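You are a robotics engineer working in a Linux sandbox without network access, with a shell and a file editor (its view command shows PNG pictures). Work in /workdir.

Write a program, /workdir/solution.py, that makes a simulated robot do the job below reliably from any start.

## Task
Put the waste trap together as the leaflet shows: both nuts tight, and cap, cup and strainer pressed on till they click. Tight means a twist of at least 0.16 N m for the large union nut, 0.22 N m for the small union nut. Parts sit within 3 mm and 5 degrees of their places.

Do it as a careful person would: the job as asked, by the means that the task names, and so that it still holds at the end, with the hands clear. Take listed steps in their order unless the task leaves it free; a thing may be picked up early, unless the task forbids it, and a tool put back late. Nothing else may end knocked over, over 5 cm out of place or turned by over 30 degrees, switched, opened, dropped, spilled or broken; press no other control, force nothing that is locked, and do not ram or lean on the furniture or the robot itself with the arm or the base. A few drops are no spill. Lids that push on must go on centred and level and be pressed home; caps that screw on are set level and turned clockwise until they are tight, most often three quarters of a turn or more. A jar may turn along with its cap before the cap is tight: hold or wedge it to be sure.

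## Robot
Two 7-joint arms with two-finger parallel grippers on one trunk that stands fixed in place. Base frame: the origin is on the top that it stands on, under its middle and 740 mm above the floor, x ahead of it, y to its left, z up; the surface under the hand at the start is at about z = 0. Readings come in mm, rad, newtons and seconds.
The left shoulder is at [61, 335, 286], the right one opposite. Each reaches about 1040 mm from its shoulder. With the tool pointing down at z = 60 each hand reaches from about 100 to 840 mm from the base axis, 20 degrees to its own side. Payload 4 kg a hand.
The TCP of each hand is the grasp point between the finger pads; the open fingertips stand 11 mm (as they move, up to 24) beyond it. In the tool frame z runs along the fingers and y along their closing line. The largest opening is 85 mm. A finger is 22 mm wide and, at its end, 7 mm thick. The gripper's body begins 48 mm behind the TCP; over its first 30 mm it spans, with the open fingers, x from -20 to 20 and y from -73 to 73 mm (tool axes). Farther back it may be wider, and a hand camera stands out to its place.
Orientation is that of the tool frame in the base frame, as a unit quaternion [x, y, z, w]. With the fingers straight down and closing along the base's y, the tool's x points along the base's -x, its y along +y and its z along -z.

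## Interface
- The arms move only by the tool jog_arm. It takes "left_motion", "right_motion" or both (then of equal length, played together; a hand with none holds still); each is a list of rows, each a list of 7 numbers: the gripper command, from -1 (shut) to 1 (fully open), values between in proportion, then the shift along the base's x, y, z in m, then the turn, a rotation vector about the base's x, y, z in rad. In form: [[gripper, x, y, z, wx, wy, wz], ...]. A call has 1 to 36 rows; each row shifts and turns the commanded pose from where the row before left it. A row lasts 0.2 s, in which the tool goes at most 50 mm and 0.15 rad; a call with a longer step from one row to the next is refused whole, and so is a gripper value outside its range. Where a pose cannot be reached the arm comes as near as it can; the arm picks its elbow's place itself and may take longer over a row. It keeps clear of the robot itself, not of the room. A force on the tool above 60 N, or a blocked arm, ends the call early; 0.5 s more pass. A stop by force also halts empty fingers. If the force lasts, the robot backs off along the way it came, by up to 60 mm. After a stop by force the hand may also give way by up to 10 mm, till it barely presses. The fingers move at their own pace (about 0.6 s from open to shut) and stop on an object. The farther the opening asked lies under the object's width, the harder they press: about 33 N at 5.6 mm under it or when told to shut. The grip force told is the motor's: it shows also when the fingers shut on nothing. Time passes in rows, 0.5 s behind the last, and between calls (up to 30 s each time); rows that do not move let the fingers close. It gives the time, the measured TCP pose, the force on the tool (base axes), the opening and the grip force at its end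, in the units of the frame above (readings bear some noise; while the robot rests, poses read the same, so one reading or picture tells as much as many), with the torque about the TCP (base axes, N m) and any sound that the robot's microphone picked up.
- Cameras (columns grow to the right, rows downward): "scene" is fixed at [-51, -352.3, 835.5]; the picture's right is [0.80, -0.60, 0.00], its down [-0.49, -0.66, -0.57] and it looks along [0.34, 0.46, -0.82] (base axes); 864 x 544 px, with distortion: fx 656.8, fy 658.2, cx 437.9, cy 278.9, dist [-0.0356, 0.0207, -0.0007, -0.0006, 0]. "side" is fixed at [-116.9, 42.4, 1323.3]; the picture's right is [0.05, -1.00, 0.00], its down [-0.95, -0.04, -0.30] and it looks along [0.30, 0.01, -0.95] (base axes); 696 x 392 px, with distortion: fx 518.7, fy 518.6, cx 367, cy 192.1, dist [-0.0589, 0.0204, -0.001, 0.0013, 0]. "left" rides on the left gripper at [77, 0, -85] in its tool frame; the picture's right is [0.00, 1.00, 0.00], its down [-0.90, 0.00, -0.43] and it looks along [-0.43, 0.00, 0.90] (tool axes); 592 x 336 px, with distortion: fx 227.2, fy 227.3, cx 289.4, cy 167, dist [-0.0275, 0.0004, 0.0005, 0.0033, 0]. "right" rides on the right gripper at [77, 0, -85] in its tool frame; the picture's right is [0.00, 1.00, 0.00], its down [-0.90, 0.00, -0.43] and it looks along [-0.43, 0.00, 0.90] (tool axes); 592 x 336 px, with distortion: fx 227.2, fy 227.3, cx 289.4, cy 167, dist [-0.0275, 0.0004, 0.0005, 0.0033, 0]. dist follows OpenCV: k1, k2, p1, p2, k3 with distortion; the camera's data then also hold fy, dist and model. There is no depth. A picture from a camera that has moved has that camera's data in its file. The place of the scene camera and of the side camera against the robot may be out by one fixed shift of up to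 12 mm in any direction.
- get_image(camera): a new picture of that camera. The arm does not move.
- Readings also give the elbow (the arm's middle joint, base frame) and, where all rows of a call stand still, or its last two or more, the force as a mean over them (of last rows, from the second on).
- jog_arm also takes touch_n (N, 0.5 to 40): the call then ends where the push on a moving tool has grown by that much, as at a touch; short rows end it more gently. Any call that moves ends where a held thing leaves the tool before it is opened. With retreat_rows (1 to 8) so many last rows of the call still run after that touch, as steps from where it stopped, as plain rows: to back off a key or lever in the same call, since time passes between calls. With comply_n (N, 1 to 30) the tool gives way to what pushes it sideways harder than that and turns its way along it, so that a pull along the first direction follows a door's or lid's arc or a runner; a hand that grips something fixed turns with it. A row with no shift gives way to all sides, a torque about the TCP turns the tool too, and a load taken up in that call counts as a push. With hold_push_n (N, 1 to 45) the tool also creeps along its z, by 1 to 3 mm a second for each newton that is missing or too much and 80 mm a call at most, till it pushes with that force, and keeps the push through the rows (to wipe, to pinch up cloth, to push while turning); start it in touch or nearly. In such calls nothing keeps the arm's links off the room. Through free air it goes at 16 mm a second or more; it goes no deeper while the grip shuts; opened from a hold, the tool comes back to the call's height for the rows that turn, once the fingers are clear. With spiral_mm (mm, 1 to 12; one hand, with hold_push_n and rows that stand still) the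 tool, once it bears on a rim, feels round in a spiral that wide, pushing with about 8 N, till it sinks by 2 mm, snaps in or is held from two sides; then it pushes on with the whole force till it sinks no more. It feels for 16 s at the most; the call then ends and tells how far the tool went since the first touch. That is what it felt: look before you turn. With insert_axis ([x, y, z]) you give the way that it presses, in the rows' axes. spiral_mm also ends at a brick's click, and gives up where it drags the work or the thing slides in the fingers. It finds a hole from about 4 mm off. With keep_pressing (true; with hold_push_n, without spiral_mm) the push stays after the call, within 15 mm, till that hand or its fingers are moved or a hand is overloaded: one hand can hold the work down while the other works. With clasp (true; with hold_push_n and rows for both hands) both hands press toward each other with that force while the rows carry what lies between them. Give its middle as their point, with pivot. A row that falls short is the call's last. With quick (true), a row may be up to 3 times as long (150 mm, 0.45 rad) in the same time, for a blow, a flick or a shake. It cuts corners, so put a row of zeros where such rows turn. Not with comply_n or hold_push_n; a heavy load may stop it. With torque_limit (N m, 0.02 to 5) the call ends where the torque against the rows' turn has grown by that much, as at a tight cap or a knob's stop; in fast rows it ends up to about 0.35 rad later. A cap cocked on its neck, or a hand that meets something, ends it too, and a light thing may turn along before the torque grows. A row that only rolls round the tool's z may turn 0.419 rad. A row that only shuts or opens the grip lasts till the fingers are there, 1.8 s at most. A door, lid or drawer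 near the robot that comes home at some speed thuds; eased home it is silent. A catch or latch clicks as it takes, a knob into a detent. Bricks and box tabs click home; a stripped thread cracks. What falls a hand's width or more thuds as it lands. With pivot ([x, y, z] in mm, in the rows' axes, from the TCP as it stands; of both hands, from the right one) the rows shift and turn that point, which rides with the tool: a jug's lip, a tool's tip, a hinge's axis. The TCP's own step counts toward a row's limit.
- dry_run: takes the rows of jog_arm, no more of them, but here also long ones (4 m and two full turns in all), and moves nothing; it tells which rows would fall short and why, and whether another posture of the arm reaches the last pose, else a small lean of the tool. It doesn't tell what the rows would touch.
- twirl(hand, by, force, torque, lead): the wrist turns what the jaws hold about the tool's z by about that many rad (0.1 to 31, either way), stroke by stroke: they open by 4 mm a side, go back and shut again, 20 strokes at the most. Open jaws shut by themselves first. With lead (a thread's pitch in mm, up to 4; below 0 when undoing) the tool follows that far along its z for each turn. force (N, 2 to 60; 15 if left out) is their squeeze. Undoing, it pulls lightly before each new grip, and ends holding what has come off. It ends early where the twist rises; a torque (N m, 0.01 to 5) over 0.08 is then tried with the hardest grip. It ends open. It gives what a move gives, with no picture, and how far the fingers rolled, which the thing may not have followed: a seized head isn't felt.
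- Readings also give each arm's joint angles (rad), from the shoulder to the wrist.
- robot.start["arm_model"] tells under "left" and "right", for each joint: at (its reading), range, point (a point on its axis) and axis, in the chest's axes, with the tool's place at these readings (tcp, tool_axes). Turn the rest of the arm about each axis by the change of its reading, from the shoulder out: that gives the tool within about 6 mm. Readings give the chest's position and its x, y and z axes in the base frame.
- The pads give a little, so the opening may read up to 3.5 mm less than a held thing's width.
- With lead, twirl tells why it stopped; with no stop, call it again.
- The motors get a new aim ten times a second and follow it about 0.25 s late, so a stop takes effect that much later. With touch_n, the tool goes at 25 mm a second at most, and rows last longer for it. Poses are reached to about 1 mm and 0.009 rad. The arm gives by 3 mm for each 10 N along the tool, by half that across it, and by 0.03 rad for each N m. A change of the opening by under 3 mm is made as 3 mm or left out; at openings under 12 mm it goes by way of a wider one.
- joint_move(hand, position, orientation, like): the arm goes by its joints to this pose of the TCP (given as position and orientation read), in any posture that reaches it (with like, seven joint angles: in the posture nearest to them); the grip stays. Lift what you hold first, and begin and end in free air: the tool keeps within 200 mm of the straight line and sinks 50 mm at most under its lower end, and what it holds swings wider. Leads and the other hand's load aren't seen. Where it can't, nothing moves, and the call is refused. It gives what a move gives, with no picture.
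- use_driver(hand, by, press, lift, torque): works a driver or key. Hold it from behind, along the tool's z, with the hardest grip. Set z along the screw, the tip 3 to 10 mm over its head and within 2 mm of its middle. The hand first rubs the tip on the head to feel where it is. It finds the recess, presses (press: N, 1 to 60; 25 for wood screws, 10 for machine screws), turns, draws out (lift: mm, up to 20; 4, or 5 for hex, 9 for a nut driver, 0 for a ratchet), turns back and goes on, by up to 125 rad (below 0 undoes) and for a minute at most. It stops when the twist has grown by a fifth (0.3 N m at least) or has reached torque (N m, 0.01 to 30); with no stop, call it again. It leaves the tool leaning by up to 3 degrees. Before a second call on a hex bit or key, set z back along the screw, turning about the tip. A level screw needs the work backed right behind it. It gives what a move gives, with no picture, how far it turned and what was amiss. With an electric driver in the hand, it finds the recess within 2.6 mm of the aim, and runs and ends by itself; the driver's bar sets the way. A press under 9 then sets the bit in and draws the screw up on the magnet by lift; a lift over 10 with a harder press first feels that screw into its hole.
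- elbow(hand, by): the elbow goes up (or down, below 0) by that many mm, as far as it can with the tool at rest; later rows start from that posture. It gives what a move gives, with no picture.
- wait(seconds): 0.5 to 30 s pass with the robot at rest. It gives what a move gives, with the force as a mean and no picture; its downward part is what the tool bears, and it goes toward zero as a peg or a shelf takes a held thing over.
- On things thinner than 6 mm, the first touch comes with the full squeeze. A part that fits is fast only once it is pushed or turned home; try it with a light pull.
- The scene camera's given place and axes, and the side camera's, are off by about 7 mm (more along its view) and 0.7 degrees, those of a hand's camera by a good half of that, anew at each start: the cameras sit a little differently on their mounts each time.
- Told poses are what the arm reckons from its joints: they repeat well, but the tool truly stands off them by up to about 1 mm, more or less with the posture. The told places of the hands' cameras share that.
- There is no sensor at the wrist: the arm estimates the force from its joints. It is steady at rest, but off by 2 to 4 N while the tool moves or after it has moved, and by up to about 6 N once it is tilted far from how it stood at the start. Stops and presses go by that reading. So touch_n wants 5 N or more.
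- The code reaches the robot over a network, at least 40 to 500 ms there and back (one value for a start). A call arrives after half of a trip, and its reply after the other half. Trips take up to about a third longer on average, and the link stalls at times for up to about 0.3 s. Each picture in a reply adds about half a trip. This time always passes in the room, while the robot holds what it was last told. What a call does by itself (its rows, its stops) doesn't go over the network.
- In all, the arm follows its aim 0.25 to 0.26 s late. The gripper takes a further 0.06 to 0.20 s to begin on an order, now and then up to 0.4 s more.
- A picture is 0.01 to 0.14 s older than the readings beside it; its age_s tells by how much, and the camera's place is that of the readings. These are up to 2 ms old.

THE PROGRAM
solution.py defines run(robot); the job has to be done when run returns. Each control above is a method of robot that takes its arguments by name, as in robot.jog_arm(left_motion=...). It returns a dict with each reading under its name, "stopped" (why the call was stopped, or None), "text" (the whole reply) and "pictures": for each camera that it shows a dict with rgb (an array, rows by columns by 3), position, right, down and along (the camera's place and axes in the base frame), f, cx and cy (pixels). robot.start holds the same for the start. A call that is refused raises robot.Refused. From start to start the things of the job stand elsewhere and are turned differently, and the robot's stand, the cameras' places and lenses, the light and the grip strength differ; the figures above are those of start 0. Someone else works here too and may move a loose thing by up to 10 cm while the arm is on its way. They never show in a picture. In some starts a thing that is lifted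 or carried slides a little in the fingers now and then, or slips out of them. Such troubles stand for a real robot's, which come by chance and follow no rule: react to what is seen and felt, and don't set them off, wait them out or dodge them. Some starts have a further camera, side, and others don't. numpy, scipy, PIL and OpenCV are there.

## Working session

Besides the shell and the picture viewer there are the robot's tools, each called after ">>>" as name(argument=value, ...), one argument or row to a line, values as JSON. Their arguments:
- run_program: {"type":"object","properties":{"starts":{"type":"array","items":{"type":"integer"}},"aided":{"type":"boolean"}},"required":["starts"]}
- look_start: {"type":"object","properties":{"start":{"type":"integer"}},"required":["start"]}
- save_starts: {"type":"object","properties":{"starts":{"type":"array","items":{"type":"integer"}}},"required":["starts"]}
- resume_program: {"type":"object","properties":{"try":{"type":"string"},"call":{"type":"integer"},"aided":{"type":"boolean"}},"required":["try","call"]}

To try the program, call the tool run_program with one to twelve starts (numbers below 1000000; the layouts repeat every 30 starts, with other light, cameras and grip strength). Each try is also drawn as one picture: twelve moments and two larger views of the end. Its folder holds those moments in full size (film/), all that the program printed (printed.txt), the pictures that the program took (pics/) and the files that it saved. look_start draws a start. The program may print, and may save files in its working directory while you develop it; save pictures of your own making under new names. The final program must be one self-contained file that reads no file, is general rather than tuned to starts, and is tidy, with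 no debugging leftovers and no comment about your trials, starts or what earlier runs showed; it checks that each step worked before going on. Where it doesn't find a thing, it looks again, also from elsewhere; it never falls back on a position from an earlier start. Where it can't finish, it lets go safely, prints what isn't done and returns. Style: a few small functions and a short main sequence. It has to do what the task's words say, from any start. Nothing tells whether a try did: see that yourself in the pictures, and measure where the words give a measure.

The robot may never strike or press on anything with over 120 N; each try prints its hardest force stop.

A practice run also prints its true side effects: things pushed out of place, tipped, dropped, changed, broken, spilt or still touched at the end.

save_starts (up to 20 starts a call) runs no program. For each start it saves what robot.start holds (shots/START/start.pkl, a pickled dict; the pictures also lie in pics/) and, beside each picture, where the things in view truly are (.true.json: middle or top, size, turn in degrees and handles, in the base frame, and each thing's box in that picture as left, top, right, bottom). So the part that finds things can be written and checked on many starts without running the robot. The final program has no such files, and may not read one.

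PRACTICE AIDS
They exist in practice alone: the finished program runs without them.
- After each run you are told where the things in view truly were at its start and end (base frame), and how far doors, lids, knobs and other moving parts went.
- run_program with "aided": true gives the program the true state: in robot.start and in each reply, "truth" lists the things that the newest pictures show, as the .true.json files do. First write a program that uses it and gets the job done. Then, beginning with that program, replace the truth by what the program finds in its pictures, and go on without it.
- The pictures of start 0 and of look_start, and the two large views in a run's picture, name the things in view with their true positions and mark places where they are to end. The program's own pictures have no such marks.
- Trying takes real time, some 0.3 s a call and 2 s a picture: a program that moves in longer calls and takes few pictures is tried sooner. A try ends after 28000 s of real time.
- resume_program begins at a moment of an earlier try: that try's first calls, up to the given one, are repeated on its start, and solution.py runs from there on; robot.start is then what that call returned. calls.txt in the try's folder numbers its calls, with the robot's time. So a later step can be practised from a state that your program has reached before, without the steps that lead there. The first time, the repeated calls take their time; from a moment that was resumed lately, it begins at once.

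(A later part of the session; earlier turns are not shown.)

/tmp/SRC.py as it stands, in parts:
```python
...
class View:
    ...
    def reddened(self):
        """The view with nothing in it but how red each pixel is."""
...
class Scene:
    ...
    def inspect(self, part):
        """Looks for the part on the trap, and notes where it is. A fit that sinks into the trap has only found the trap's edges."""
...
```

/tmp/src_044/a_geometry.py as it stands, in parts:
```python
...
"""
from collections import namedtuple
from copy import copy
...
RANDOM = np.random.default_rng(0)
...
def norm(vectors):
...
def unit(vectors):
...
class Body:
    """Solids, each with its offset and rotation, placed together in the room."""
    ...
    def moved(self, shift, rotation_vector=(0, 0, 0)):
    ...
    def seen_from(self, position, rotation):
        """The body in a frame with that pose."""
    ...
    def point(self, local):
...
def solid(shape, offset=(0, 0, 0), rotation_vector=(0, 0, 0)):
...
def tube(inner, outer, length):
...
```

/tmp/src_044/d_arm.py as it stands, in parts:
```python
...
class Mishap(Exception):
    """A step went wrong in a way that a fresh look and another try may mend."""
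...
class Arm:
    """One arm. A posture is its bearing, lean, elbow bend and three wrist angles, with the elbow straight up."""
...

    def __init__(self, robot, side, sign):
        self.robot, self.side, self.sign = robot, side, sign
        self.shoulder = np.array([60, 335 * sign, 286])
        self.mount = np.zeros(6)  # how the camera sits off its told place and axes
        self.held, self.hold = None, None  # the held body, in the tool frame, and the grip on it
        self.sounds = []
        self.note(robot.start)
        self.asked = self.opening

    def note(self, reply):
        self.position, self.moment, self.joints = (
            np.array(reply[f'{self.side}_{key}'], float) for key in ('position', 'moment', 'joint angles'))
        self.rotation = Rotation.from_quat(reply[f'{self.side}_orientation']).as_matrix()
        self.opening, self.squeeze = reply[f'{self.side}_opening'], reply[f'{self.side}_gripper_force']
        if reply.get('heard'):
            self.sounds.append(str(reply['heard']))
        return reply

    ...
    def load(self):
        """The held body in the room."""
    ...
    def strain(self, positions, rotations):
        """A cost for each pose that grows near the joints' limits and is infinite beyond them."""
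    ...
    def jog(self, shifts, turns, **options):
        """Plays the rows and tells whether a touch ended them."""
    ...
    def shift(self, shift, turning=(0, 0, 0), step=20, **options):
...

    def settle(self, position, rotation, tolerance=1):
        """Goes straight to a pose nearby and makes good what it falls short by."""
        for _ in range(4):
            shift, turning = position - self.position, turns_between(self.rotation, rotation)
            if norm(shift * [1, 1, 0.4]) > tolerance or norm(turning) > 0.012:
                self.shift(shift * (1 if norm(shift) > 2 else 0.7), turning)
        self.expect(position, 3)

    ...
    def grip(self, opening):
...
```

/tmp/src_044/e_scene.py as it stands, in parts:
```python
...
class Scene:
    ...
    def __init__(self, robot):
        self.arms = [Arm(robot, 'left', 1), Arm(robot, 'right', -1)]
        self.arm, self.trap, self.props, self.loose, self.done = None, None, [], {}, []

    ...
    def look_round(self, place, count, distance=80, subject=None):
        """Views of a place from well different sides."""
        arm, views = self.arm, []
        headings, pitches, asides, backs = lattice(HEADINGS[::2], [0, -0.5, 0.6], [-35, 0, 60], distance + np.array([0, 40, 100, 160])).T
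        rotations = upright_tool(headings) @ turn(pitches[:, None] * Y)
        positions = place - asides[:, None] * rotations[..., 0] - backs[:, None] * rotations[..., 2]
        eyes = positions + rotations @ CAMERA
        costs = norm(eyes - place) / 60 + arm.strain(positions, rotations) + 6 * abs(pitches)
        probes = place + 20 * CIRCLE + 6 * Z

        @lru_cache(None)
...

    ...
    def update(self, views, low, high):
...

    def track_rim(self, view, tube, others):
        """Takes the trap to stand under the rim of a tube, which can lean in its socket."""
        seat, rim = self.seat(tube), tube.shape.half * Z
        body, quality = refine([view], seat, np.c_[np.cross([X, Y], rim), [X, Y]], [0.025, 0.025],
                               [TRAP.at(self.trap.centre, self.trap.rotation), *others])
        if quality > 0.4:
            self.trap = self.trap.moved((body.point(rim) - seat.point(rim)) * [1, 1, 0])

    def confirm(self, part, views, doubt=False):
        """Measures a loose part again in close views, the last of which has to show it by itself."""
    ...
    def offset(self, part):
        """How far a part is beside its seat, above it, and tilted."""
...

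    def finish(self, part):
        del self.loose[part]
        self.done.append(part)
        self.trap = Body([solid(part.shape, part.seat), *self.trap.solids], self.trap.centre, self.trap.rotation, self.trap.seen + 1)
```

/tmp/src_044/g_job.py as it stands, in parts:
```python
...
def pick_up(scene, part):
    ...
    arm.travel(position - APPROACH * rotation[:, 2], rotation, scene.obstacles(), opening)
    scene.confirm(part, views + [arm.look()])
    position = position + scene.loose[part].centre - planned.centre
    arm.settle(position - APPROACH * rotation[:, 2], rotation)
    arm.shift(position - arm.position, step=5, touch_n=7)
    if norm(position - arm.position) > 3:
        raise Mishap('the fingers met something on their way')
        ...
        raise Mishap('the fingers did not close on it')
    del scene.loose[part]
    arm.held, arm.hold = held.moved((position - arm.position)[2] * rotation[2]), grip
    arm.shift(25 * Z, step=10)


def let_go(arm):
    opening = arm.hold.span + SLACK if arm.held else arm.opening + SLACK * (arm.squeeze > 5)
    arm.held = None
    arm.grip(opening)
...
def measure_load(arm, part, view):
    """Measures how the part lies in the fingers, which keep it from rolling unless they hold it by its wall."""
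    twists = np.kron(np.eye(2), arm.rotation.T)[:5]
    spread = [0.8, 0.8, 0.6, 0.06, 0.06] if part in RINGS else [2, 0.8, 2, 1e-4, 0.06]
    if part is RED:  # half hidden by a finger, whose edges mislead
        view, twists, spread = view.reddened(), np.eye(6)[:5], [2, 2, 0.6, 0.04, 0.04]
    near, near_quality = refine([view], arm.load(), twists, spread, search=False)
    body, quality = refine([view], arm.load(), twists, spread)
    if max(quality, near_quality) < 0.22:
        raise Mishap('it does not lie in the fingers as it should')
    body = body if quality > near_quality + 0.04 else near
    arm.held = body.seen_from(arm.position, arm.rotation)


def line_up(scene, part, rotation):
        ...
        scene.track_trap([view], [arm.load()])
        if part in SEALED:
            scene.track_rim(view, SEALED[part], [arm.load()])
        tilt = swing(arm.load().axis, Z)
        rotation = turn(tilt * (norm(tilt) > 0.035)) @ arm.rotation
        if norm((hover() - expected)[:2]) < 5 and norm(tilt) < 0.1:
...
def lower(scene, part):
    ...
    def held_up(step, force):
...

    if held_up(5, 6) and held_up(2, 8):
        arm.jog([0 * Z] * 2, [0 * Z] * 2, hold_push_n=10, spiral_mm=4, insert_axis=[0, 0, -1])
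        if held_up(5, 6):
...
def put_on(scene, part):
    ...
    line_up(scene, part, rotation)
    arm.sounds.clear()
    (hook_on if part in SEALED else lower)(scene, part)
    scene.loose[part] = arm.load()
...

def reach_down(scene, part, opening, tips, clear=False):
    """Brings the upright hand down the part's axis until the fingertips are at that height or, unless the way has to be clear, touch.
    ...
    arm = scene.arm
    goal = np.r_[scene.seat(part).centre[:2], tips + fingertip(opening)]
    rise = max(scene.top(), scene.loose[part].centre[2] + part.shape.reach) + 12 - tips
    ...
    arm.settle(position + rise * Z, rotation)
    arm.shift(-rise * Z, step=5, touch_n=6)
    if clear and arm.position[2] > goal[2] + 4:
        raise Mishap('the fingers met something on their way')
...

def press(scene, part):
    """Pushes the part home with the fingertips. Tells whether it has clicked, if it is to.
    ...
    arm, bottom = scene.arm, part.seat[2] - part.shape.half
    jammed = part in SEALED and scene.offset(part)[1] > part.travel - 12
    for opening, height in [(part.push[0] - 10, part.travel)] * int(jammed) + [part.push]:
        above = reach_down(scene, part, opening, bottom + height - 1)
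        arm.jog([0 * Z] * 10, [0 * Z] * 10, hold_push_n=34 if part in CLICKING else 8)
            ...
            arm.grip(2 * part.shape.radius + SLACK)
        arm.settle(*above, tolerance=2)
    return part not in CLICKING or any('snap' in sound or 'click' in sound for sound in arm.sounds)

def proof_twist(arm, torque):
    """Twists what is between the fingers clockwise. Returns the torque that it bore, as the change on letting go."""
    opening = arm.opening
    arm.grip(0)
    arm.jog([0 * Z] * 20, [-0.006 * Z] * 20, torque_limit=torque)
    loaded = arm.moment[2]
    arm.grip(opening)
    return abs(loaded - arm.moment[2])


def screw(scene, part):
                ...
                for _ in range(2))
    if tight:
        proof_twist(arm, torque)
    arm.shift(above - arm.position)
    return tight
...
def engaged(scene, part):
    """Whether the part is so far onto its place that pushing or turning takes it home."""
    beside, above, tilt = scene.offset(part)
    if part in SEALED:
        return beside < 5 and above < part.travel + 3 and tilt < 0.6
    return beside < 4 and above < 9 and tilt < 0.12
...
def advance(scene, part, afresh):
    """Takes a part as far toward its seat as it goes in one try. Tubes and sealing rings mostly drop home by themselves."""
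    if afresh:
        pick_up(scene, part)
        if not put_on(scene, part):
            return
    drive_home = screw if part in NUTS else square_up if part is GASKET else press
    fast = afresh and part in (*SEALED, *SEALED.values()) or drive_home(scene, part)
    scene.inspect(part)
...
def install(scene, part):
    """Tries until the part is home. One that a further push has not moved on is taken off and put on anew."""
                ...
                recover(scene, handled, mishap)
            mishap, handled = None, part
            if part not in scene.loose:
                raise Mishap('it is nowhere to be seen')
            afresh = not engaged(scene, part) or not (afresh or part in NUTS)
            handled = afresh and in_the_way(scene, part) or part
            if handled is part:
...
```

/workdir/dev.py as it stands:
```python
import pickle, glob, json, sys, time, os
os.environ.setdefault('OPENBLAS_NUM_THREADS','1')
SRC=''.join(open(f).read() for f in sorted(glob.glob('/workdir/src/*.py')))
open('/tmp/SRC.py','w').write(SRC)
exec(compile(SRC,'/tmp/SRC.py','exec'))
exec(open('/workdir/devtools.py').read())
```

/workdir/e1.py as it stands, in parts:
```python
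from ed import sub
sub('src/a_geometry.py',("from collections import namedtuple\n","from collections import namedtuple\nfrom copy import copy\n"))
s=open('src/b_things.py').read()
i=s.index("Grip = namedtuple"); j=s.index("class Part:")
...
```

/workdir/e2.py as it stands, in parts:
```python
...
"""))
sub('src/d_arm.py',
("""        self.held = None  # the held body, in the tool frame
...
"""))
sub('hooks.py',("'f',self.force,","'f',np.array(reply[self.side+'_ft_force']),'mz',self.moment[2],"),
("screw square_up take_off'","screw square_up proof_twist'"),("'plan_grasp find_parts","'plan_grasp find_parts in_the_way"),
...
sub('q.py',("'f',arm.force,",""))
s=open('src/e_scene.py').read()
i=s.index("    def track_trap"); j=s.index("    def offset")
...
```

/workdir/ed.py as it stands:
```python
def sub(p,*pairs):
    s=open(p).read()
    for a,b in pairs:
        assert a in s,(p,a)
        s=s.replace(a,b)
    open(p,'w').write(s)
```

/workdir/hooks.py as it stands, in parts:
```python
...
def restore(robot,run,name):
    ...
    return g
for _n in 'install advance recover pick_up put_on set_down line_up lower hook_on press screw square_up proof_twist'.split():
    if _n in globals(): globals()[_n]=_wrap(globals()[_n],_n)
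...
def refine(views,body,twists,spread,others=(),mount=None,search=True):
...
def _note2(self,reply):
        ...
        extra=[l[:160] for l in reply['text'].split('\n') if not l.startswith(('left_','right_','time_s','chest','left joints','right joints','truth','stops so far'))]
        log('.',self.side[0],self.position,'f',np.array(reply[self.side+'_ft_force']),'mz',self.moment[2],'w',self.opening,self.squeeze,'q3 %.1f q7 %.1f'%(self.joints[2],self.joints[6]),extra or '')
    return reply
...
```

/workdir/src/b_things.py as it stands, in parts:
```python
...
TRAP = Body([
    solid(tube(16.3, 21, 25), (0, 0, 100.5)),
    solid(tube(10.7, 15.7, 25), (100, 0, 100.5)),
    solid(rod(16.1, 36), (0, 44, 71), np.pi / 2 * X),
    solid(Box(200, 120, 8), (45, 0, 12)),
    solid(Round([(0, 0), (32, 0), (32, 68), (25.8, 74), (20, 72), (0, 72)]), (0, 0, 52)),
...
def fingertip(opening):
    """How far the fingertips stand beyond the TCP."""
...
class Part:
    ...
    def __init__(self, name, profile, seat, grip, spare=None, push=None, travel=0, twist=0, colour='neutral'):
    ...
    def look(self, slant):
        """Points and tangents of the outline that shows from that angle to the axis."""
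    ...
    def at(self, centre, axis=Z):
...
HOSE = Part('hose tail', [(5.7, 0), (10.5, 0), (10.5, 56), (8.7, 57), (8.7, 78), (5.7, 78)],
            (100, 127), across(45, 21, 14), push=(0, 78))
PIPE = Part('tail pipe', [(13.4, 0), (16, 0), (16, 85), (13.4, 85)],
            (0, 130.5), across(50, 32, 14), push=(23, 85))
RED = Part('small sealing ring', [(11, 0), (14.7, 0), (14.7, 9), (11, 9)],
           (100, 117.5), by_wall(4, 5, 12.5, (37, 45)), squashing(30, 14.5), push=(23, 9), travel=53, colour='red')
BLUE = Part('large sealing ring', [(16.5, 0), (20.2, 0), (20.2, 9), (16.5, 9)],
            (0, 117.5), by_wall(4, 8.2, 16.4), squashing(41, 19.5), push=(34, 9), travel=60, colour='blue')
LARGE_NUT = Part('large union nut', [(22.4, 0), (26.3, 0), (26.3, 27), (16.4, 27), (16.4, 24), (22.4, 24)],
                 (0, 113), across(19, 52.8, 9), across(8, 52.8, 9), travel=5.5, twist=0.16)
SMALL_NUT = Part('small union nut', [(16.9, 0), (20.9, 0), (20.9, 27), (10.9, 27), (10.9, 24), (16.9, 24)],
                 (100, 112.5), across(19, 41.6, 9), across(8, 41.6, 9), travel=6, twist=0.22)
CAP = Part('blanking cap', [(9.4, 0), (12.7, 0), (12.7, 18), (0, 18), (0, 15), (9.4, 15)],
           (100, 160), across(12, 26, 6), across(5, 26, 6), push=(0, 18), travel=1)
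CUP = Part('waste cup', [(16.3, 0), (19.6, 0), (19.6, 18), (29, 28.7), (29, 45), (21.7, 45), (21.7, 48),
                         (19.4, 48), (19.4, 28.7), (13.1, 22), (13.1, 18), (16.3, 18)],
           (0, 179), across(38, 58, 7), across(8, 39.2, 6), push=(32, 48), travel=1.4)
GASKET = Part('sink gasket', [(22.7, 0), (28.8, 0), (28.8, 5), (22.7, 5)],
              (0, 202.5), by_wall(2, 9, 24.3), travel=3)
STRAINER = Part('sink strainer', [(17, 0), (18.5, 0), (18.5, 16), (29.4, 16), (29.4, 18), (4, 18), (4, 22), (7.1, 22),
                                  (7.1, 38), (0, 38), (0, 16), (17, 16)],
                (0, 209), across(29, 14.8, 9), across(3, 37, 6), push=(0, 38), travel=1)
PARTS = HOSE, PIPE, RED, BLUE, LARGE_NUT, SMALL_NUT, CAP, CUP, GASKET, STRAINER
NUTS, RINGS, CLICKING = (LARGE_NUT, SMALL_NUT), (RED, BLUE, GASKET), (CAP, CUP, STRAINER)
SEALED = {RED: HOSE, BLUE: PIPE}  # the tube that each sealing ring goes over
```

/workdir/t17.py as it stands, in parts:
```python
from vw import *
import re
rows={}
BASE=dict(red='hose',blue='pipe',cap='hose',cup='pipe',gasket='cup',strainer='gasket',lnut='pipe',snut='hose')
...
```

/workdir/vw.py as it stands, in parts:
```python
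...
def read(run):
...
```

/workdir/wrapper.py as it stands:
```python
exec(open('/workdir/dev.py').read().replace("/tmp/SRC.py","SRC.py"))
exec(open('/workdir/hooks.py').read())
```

```bash
cd /workdir && cat > /tmp/e.py <<'EOF'
from ed import sub
sub('src/a_geometry.py',("from collections import namedtuple","import re\nfrom collections import namedtuple"))
sub('src/b_things.py',
("NUTS, RINGS, CLICKING = (LARGE_NUT, SMALL_NUT), (RED, BLUE, GASKET), (CAP, CUP, STRAINER)\nSEALED = {RED: HOSE, BLUE: PIPE}  # the tube that each sealing ring goes over",
 "TUBES, SEALS, NUTS, CLICKING = (HOSE, PIPE), (RED, BLUE), (LARGE_NUT, SMALL_NUT), (CAP, CUP, STRAINER)\n"
 "GOES_ON = {RED: HOSE, BLUE: PIPE, SMALL_NUT: HOSE, CAP: HOSE, CUP: PIPE, GASKET: CUP, STRAINER: CUP}"))
sub('src/d_arm.py',
("    def __init__(self, robot, side, sign):\n        self.robot, self.side, self.sign = robot, side, sign",
 "    def __init__(self, robot, side, sign, sounds):\n        self.robot, self.side, self.sign, self.sounds = robot, side, sign, sounds"),
("        self.sounds = []\n",""),
("""        self.position, self.moment, self.joints = (
            np.array(reply[f'{self.side}_{key}'], float) for key in ('position', 'moment', 'joint angles'))
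""","""        self.position, self.joints = (np.array(reply[f'{self.side}_{key}'], float) for key in ('position', 'joint angles'))
"""),
("""        if reply.get('heard'):
            self.sounds.append(str(reply['heard']))
""","""        self.sounds += re.findall('snap|click|pop', str(reply.get('heard')))
"""),
("    def settle(self,",'''    def feel(self, position, force):
        """Goes straight to a position unless something is in the way. A first touch may be just friction in the joints."""
        for _ in range(2):
            if not self.shift(position - self.position, step=5, touch_n=force):
                return

    def settle(self,'''))
sub('src/e_scene.py',
("        self.arms = [Arm(robot, 'left', 1), Arm(robot, 'right', -1)]\n",
 "        self.sounds = []  # of parts that snap on or pop off\n        self.arms = [Arm(robot, 'left', 1, self.sounds), Arm(robot, 'right', -1, self.sounds)]\n"),
("        costs = norm(eyes - place) / 60 + arm.strain(positions, rotations) + 6 * abs(pitches)\n",
 "        costs = norm(eyes - place) / 60 + arm.strain(positions, rotations) + 6 * abs(pitches) + RANDOM.uniform(0, 0.6, len(eyes))\n"),
('''    def track_rim(self, view, tube, others):
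        """Takes the trap to stand under the rim of a tube, which can lean in its socket."""
        seat, rim = self.seat(tube), tube.shape.half * Z
        body, quality = refine([view], seat, np.c_[np.cross([X, Y], rim), [X, Y]], [0.025, 0.025],
                               [TRAP.at(self.trap.centre, self.trap.rotation), *others])
        if quality > 0.4:
            self.trap = self.trap.moved((body.point(rim) - seat.point(rim)) * [1, 1, 0])
''','''    def track_top(self, view, part, others):
        """Takes the trap to stand right under one of its parts, which can lean or sit a little off."""
        seat, rest = self.seat(part), self.trap_with([each for each in self.done if each is not part])
        body, quality = refine([view], seat, STANDING[:2], [1.5, 1.5], [rest, *others])
        if quality > 0.35 and norm(body.centre - seat.centre) < 3:
            self.trap = self.trap.moved(body.centre - seat.centre)
'''),
('''    def finish(self, part):
        del self.loose[part]
        self.done.append(part)
        self.trap = Body([solid(part.shape, part.seat), *self.trap.solids], self.trap.centre, self.trap.rotation, self.trap.seen + 1)
''','''    def trap_with(self, parts):
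        solids = [solid(part.shape, part.seat) for part in parts]
        return Body(solids + TRAP.solids, self.trap.centre, self.trap.rotation, len(solids) + TRAP.seen)

    def finish(self, part):
        del self.loose[part]
        self.done.append(part)
        self.trap = self.trap_with(self.done)

    def reopen(self, part):
        """Takes a part and those on top of it to be loose again, and returns them."""
        parts = self.done[self.done.index(part):]
        self.loose.update({each: self.seat(each) for each in parts})
        del self.done[-len(parts):]
        self.trap = self.trap_with(self.done)
        return parts
'''))
sub('src/g_job.py',
("""    scene.confirm(part, views + [arm.look()])
    position = position + scene.loose[part].centre - planned.centre
    arm.settle(position - APPROACH * rotation[:, 2], rotation)
    arm.shift(position - arm.position, step=5, touch_n=7)
""","""    scene.confirm(part, views + [arm.look()])
    position = position + scene.loose[part].centre - planned.centre
    arm.settle(position - APPROACH * rotation[:, 2], rotation)
    arm.feel(position, 6)
"""),
("""    del scene.loose[part]
    arm.held, arm.hold = held.moved((position - arm.position)[2] * rotation[2]), grip
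    arm.shift(25 * Z, step=10)
""","""    arm.held, arm.hold = held.moved((position - arm.position)[2] * rotation[2]), grip
    if arm.shift(25 * Z, step=5, touch_n=10):
        let_go(arm)
        scene.sounds.append('snap')
        raise Mishap('it holds fast against a light pull')
    del scene.loose[part]
"""),
("""    twists = np.kron(np.eye(2), arm.rotation.T)[:5]
    spread = [0.8, 0.8, 0.6, 0.06, 0.06] if part in RINGS else [2, 0.8, 2, 1e-4, 0.06]
    if part is RED:  # half hidden by a finger, whose edges mislead
        view, twists, spread = view.reddened(), np.eye(6)[:5], [2, 2, 0.6, 0.04, 0.04]
    near, near_quality = refine([view], arm.load(), twists, spread, search=False)
    body, quality = refine([view], arm.load(), twists, spread)
    if max(quality, near_quality) < 0.22:
        raise Mishap('it does not lie in the fingers as it should')
    body = body if quality > near_quality + 0.04 else near
    arm.held = body.seen_from(arm.position, arm.rotation)
""","""    twists, roll = np.kron(np.eye(2), arm.rotation.T)[:5], 0.03 if part.grip.wall else 1e-4
    spreads = [1, 0.8, 0.6, roll, 0.03], [5, 1.5, 4, roll, 0.12]
    if part is RED:  # half hidden by a finger, whose edges mislead
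        view, twists, spreads = view.reddened(), np.eye(6)[:5], [[2, 2, 0.6, 0.04, 0.04]] * 2
    as_taken, slid = (refine([view], arm.load(), twists, spread) for spread in spreads)
    body, quality = slid if slid[1] > as_taken[1] + 0.06 else as_taken
    if quality < 0.22 or abs(arm.opening - part.grip.width) > 2.5:
        raise Mishap('it does not lie in the fingers as it should')
    arm.held = body.seen_from(arm.position, arm.rotation)
"""),
("""        if part in SEALED:
            scene.track_rim(view, SEALED[part], [arm.load()])
""","""        if part in GOES_ON:
            scene.track_top(view, GOES_ON[part], [arm.load()])
"""),
("held_up(2, 8):","held_up(1.5, 12):"),("spiral_mm=4","spiral_mm=3"),
("    arm.sounds.clear()\n    (hook_on if part in SEALED else lower)","    scene.sounds.clear()\n    (hook_on if part in SEALS else lower)"),
('''def reach_down(scene, part, opening, tips, clear=False):''','''def reach_down(scene, part, opening, tips, aside=0 * Z, clear=False):'''),
("    goal = np.r_[scene.seat(part).centre[:2], tips + fingertip(opening)]","    goal = np.r_[scene.seat(part).centre[:2], tips + fingertip(opening)] + aside"),
("    arm.shift(-rise * Z, step=5, touch_n=6)\n","    arm.feel(arm.position - rise * Z, 6)\n"),
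('''def press(scene, part):''','''def flip_on(scene, part):
    """Tips a ring that hangs by one side of its tube's rim over toward the other side."""
    side = unit((scene.loose[part].centre - scene.seat(part).centre) * [1, 1, 0])
    rim = part.seat[2] - part.shape.half + part.travel
    reach_down(scene, part, 0, rim + 3, 28 * side)
    scene.arm.shift(-30 * side, step=3, touch_n=6)
    scene.arm.shift(25 * Z)


def press(scene, part):'''),
("""    jammed = part in SEALED and scene.offset(part)[1] > part.travel - 12
""","""    _, above, tilt = scene.offset(part)
    jammed = part in SEALS and above > part.travel - 14
    if jammed and tilt > 0.6:
        flip_on(scene, part)
"""),
("        above = reach_down(scene, part, opening, bottom + height - 1)","        origin = reach_down(scene, part, opening, bottom + height - 1)"),
("        if part in SEALED:\n            arm.grip(2","        if part in SEALS:\n            arm.grip(2"),
("        arm.settle(*above, tolerance=2)\n    return part not in CLICKING or any('snap' in sound or 'click' in sound for sound in arm.sounds)",
 "        arm.settle(*origin, tolerance=2)\n    return part not in CLICKING or scene.sounds[-1:] in (['snap'], ['click'])"),
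('''    """Twists what is between the fingers clockwise. Returns the torque that it bore, as the change on letting go."""
    opening = arm.opening
    arm.grip(0)
    arm.jog([0 * Z] * 20, [-0.006 * Z] * 20, torque_limit=torque)
    loaded = arm.moment[2]
    arm.grip(opening)
    return abs(loaded - arm.moment[2])
''','''    """Whether what is between the fingers bears that torque clockwise."""
    opening = arm.opening
    arm.grip(0)
    borne = arm.jog([0 * Z] * 20, [-0.006 * Z] * 20, torque_limit=torque)
    arm.grip(opening)
    return borne
'''),
("""    if tight:
        proof_twist(arm, torque)
""","""    tight = tight and proof_twist(arm, torque)
"""),
("""    if part in SEALED:
        return beside < 5 and above < part.travel + 3 and tilt < 0.6
    return beside < 4 and above < 9 and tilt < 0.12
""","""    if part in SEALS:
        return beside < 5 + 8 * tilt and above < part.travel + 3
    return beside < 5 and above < 10 and tilt < (0.4 if part in NUTS else 0.15)
"""),
("""    beside, above, tilt = scene.offset(part)
    return np.hypot(beside, above - 0.5) < 2.8 and tilt < 0.085
""","""    \"\"\"Whether the part is at its place. A nut's thread keeps it true, so that only its height can be wrong.\"\"\"
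    beside, above, tilt = scene.offset(part)
    if part in NUTS:
        return engaged(scene, part) and above < 4
    return np.hypot(beside, above - 0.5) < 2.8 and tilt < 0.085
"""),
("part in (*SEALED, *SEALED.values())","part in TUBES + SEALS"),
("""            mishap, handled = None, part
            if part not in scene.loose:
""","""            mishap, handled = None, part
            if scene.sounds[-1:] == ['pop'] and CUP in scene.done and not all(install(scene, each) for each in scene.reopen(CUP)):
                return False
            if part not in scene.loose:
"""))
sub('hooks.py',("'mz',self.moment[2],","'mz',reply[self.side+'_moment'][2],"),("track_rim","track_top"),("square_up proof_twist","square_up proof_twist flip_on"))
EOF
python /tmp/e.py 2>&1 || PYTHONPATH=. python /tmp/e.py; grep -n "RINGS\|SEALED\|\.moment" src/*.py devtools.py hooks.py
```

```text
(no output)
```

```bash
cd /workdir && python - <<'EOF'
from ed import sub
sub('src/g_job.py',("    scene.sounds.clear()\n    (hook_on","    (hook_on"),
("    if afresh:\n        pick_up(scene, part)","    if afresh:\n        scene.sounds.clear()\n        pick_up(scene, part)"))
EOF
grep -c "track_top" src/*.py; cp wrapper.py solution.py; cat >> solution.py <<'EOF'
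TRIES=3
def experiment(robot):
    sc=restore(robot,'044_start94','blue'); sc.arm=sc.arms[0]; sc.inspect(BLUE); print(install(sc,BLUE))
EOF
python -c "exec(open('solution.py').read())"
```

```text
src/a_geometry.py:0
src/b_things.py:0
src/c_vision.py:0
src/d_arm.py:0
src/e_scene.py:1
src/f_plan.py:0
src/g_job.py:1
```

>>> resume_program(
  try="044_start94",
  call=136,
  aided=true,
)

```text
start 94: the program ran to its end; ended at 412 s after 30 calls; force stops 0; side effects: none; picture: runs/045_start94/film.png
truly, at the start (base frame, mm): bottle trap middle [223.0, -69.0, 61.0], turned -69.0 degrees; tail pipe middle [363.0, 16.0, 51.0], turned 147.0 degrees; hose tail middle [422.0, -11.0, 47.0], turned 108.0 degrees; large sealing ring middle [304.0, 93.0, 13.0], turned -153.0 degrees; small sealing ring middle [337.0, -338.0, 13.0], turned -18.0 degrees; sink gasket middle [255.0, 165.0, 19.0], turned -90.0 degrees; large union nut middle [156.0, 124.0, 20.0], turned 116.0 degrees; small union nut middle [185.0, -227.0, 22.0], turned 27.0 degrees; blanking cap middle [273.0, -294.0, 17.0], turned 158.0 degrees; waste cup middle [389.0, 185.0, 32.0], turned -52.0 degrees; sink strainer middle [405.0, -328.0, 27.0], turned -167.0 degrees; waste trap leaflet middle [561.0, -58.0, 133.0], turned -90.0 degrees; green work board middle [295.0, -70.0, 12.0], turned -90.0 degrees
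truly, at the end (base frame, mm): bottle trap middle [223.0, -69.0, 61.0], turned -69.0 degrees; tail pipe middle [207.0, -27.0, 131.0], turned 155.0 degrees; hose tail middle [241.0, -120.0, 127.0], turned 120.0 degrees; large sealing ring middle [207.0, -27.0, 118.0], turned 155.0 degrees; small sealing ring middle [242.0, -121.0, 118.0], turned -38.0 degrees; sink gasket middle [255.0, 165.0, 19.0], turned -90.0 degrees; large union nut middle [156.0, 124.0, 20.0], turned 116.0 degrees; small union nut middle [185.0, -227.0, 22.0], turned 28.0 degrees; blanking cap middle [273.0, -294.0, 17.0], turned 158.0 degrees; waste cup middle [389.0, 185.0, 32.0], turned -52.0 degrees; sink strainer middle [405.0, -328.0, 27.0], turned -167.0 degrees; green work board middle [295.0, -70.0, 12.0], turned -90.0 degrees; waste trap leaflet middle [561.0, -58.0, 133.0], turned -90.0 degrees
True
sim 411.6 real 123 cpu 6 views 6
```

```bash
cd /workdir && ./lg 045_start94 0 2000 140 | grep -v refine | head -60
```

```text
 351.0 . l [222.1 3.4 177.3] f [ 0.4 0.6 -0.5] mz 0.06 w 85.1 0.1 q3 0.0 q7 -2.1 
 351.0 . r [ 329. -610.4 309.4] f [0.6 1.2 1.6] mz 0.06 w 85.1 0.1 q3 -0.1 q7 1.7 
 351.0 > inspect blue [call 2]
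 353.1 . l [205.5 -26.4 177.6] f [ 1.8 0.4 -1.6] mz 0.0 w 85.1 0.1 q3 -0.1 q7 -1.7 
 353.1 view 0 T[205.9, -27.3, 0. ] -69.0
 358.7 . l [205.6 -26.6 178. ] f [ 0.1 0.4 -0.3] mz 0.03 w 85.1 0.0 q3 -0.7 q7 0.6 
 358.7 view 1 T[205.9, -27.3, 0. ] -69.0
 362.3 . l [222.1 -56.6 176.3] f [-0.6 -1.5 0.4] mz 0.09 w 85.1 0.0 q3 -0.4 q7 -0.3 
 362.3 view 2 T[205.9, -27.3, 0. ] -69.0
 362.3 > track_trap [call 8]
 362.3 > install blue [call 8]
 362.3 < offset (10.62, 50.89, 1.08)
 362.3 < engaged True
 362.3 > advance blue False [call 8]
 362.3 > press blue [call 8]
 362.3 < offset (10.62, 50.89, 1.08)
 362.3 > flip_on blue [call 8]
 366.3 . l [230.1 -39.9 226.7] f [-0.3 -1.6 0. ] mz 0.09 w 0.0 22.9 q3 -0.4 q7 -0.3 
 368.3 . l [230.1 -39.2 200.7] f [-0.9 0. 0.3] mz 0.14 w 0.0 23.1 q3 -0.4 q7 -0.3 
 371.3 . l [202.7 -26.2 201.7] f [ 1.7 0.1 -0.6] mz 0.02 w 0.0 22.2 q3 -0.4 q7 -0.3 
 372.6 . l [202.8 -26.2 226.2] f [ 1.4 1. -1.6] mz -0.06 w 0.0 22.6 q3 -0.4 q7 -0.3 
 374.3 . l [204.8 -26.8 225.5] f [-0.2 -1. -0.2] mz 0.12 w 24.0 0.1 q3 -0.4 q7 -0.3 
 376.4 . l [204.6 -27.5 204.7] f [-1.4 1. -1.9] mz 0.03 w 24.0 0.0 q3 -0.4 q7 -0.3 ["stopped in row 6 (left hand): TOUCH; the commanded pose
 377.7 . l [204.9 -27.7 202.8] f [-2. 1. -2.1] mz 0.11 w 24.0 0.1 q3 -0.4 q7 -0.3 ["stopped in row 2 (left hand): TOUCH; the commanded pose 
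 380.6 . l [205.1 -27.3 196.5] f [-2.8 2.1 7.8] mz 0.06 w 24.3 1.3 q3 -0.4 q7 -0.3 
 382.5 . l [205. -27.6 196.4] f [-2.3 0.5 -2.1] mz 0.05 w 50.9 0.2 q3 -0.4 q7 -0.3 
 383.8 . l [204.5 -26.1 221.8] f [-0.3 -1. -2.1] mz -0.01 w 50.9 0.1 q3 -0.4 q7 -0.3 
 385.3 . l [205.7 -27. 224. ] f [-0.1 -0.6 -2.7] mz 0.08 w 33.9 0.2 q3 -0.4 q7 -0.3 
 389.9 . l [205.3 -27. 144.9] f [-0.3 1.3 0.5] mz 0.09 w 33.9 0.0 q3 -0.4 q7 -0.4 ["stopped in row 17 (left hand): TOUCH; the commanded pose
 390.9 . l [206. -27.7 144.8] f [-1.4 2. 2.7] mz 0.07 w 33.9 0.2 q3 -0.4 q7 -0.4 
 393.7 . l [205.9 -27.8 144.6] f [-1.6 3. 7.6] mz 0.09 w 34.6 1.1 q3 -0.4 q7 -0.4 
 395.4 . l [205.8 -27.7 144.7] f [-0.9 1.3 0.1] mz 0.01 w 50.9 0.0 q3 -0.4 q7 -0.4 
 397.0 . l [205. -26.4 222. ] f [-0.1 0.4 -3.1] mz -0.13 w 51.2 0.0 q3 -0.4 q7 -0.3 
 398.0 . l [205.2 -27.3 224. ] f [ 0.3 1. -1.6] mz 0.02 w 51.2 0.2 q3 -0.4 q7 -0.3 
 398.0 < press True
 398.0 > inspect blue [call 25]
 400.4 . l [205.2 -26.8 177.1] f [-0.2 2.2 0.5] mz 0.07 w 84.8 0.0 q3 -0.3 q7 -0.8 
 400.4 view 3 ([207.0, -27.0, 118.0], 0) T[205.9, -27.3, 0. ] -69.0
 405.0 . l [187.6 -57.4 177.1] f [-0.3 0.1 0.1] mz 0.15 w 85.1 0.2 q3 -0.7 q7 0.5 
 405.0 view 4 ([207.0, -27.0, 118.0], 0) T[205.9, -27.3, 0. ] -69.0
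 411.6 . l [223.2 3.3 178.7] f [ 0. -0.8 1. ] mz 0.16 w 84.8 0.0 q3 -0.0 q7 -2.2 
 411.6 view 5 ([207.0, -27.0, 118.0], 0) T[205.9, -27.3, 0. ] -69.0
 411.6 > track_trap [call 31]
 411.6 < offset (0.92, 0.52, 0.01)
 411.6 < seated True
 411.6 < install True
```

```bash
cd /workdir && cp batch.py solution.py && rm -rf /tmp/src_046 && cp -r src /tmp/src_046
```

```text
(no output)
```

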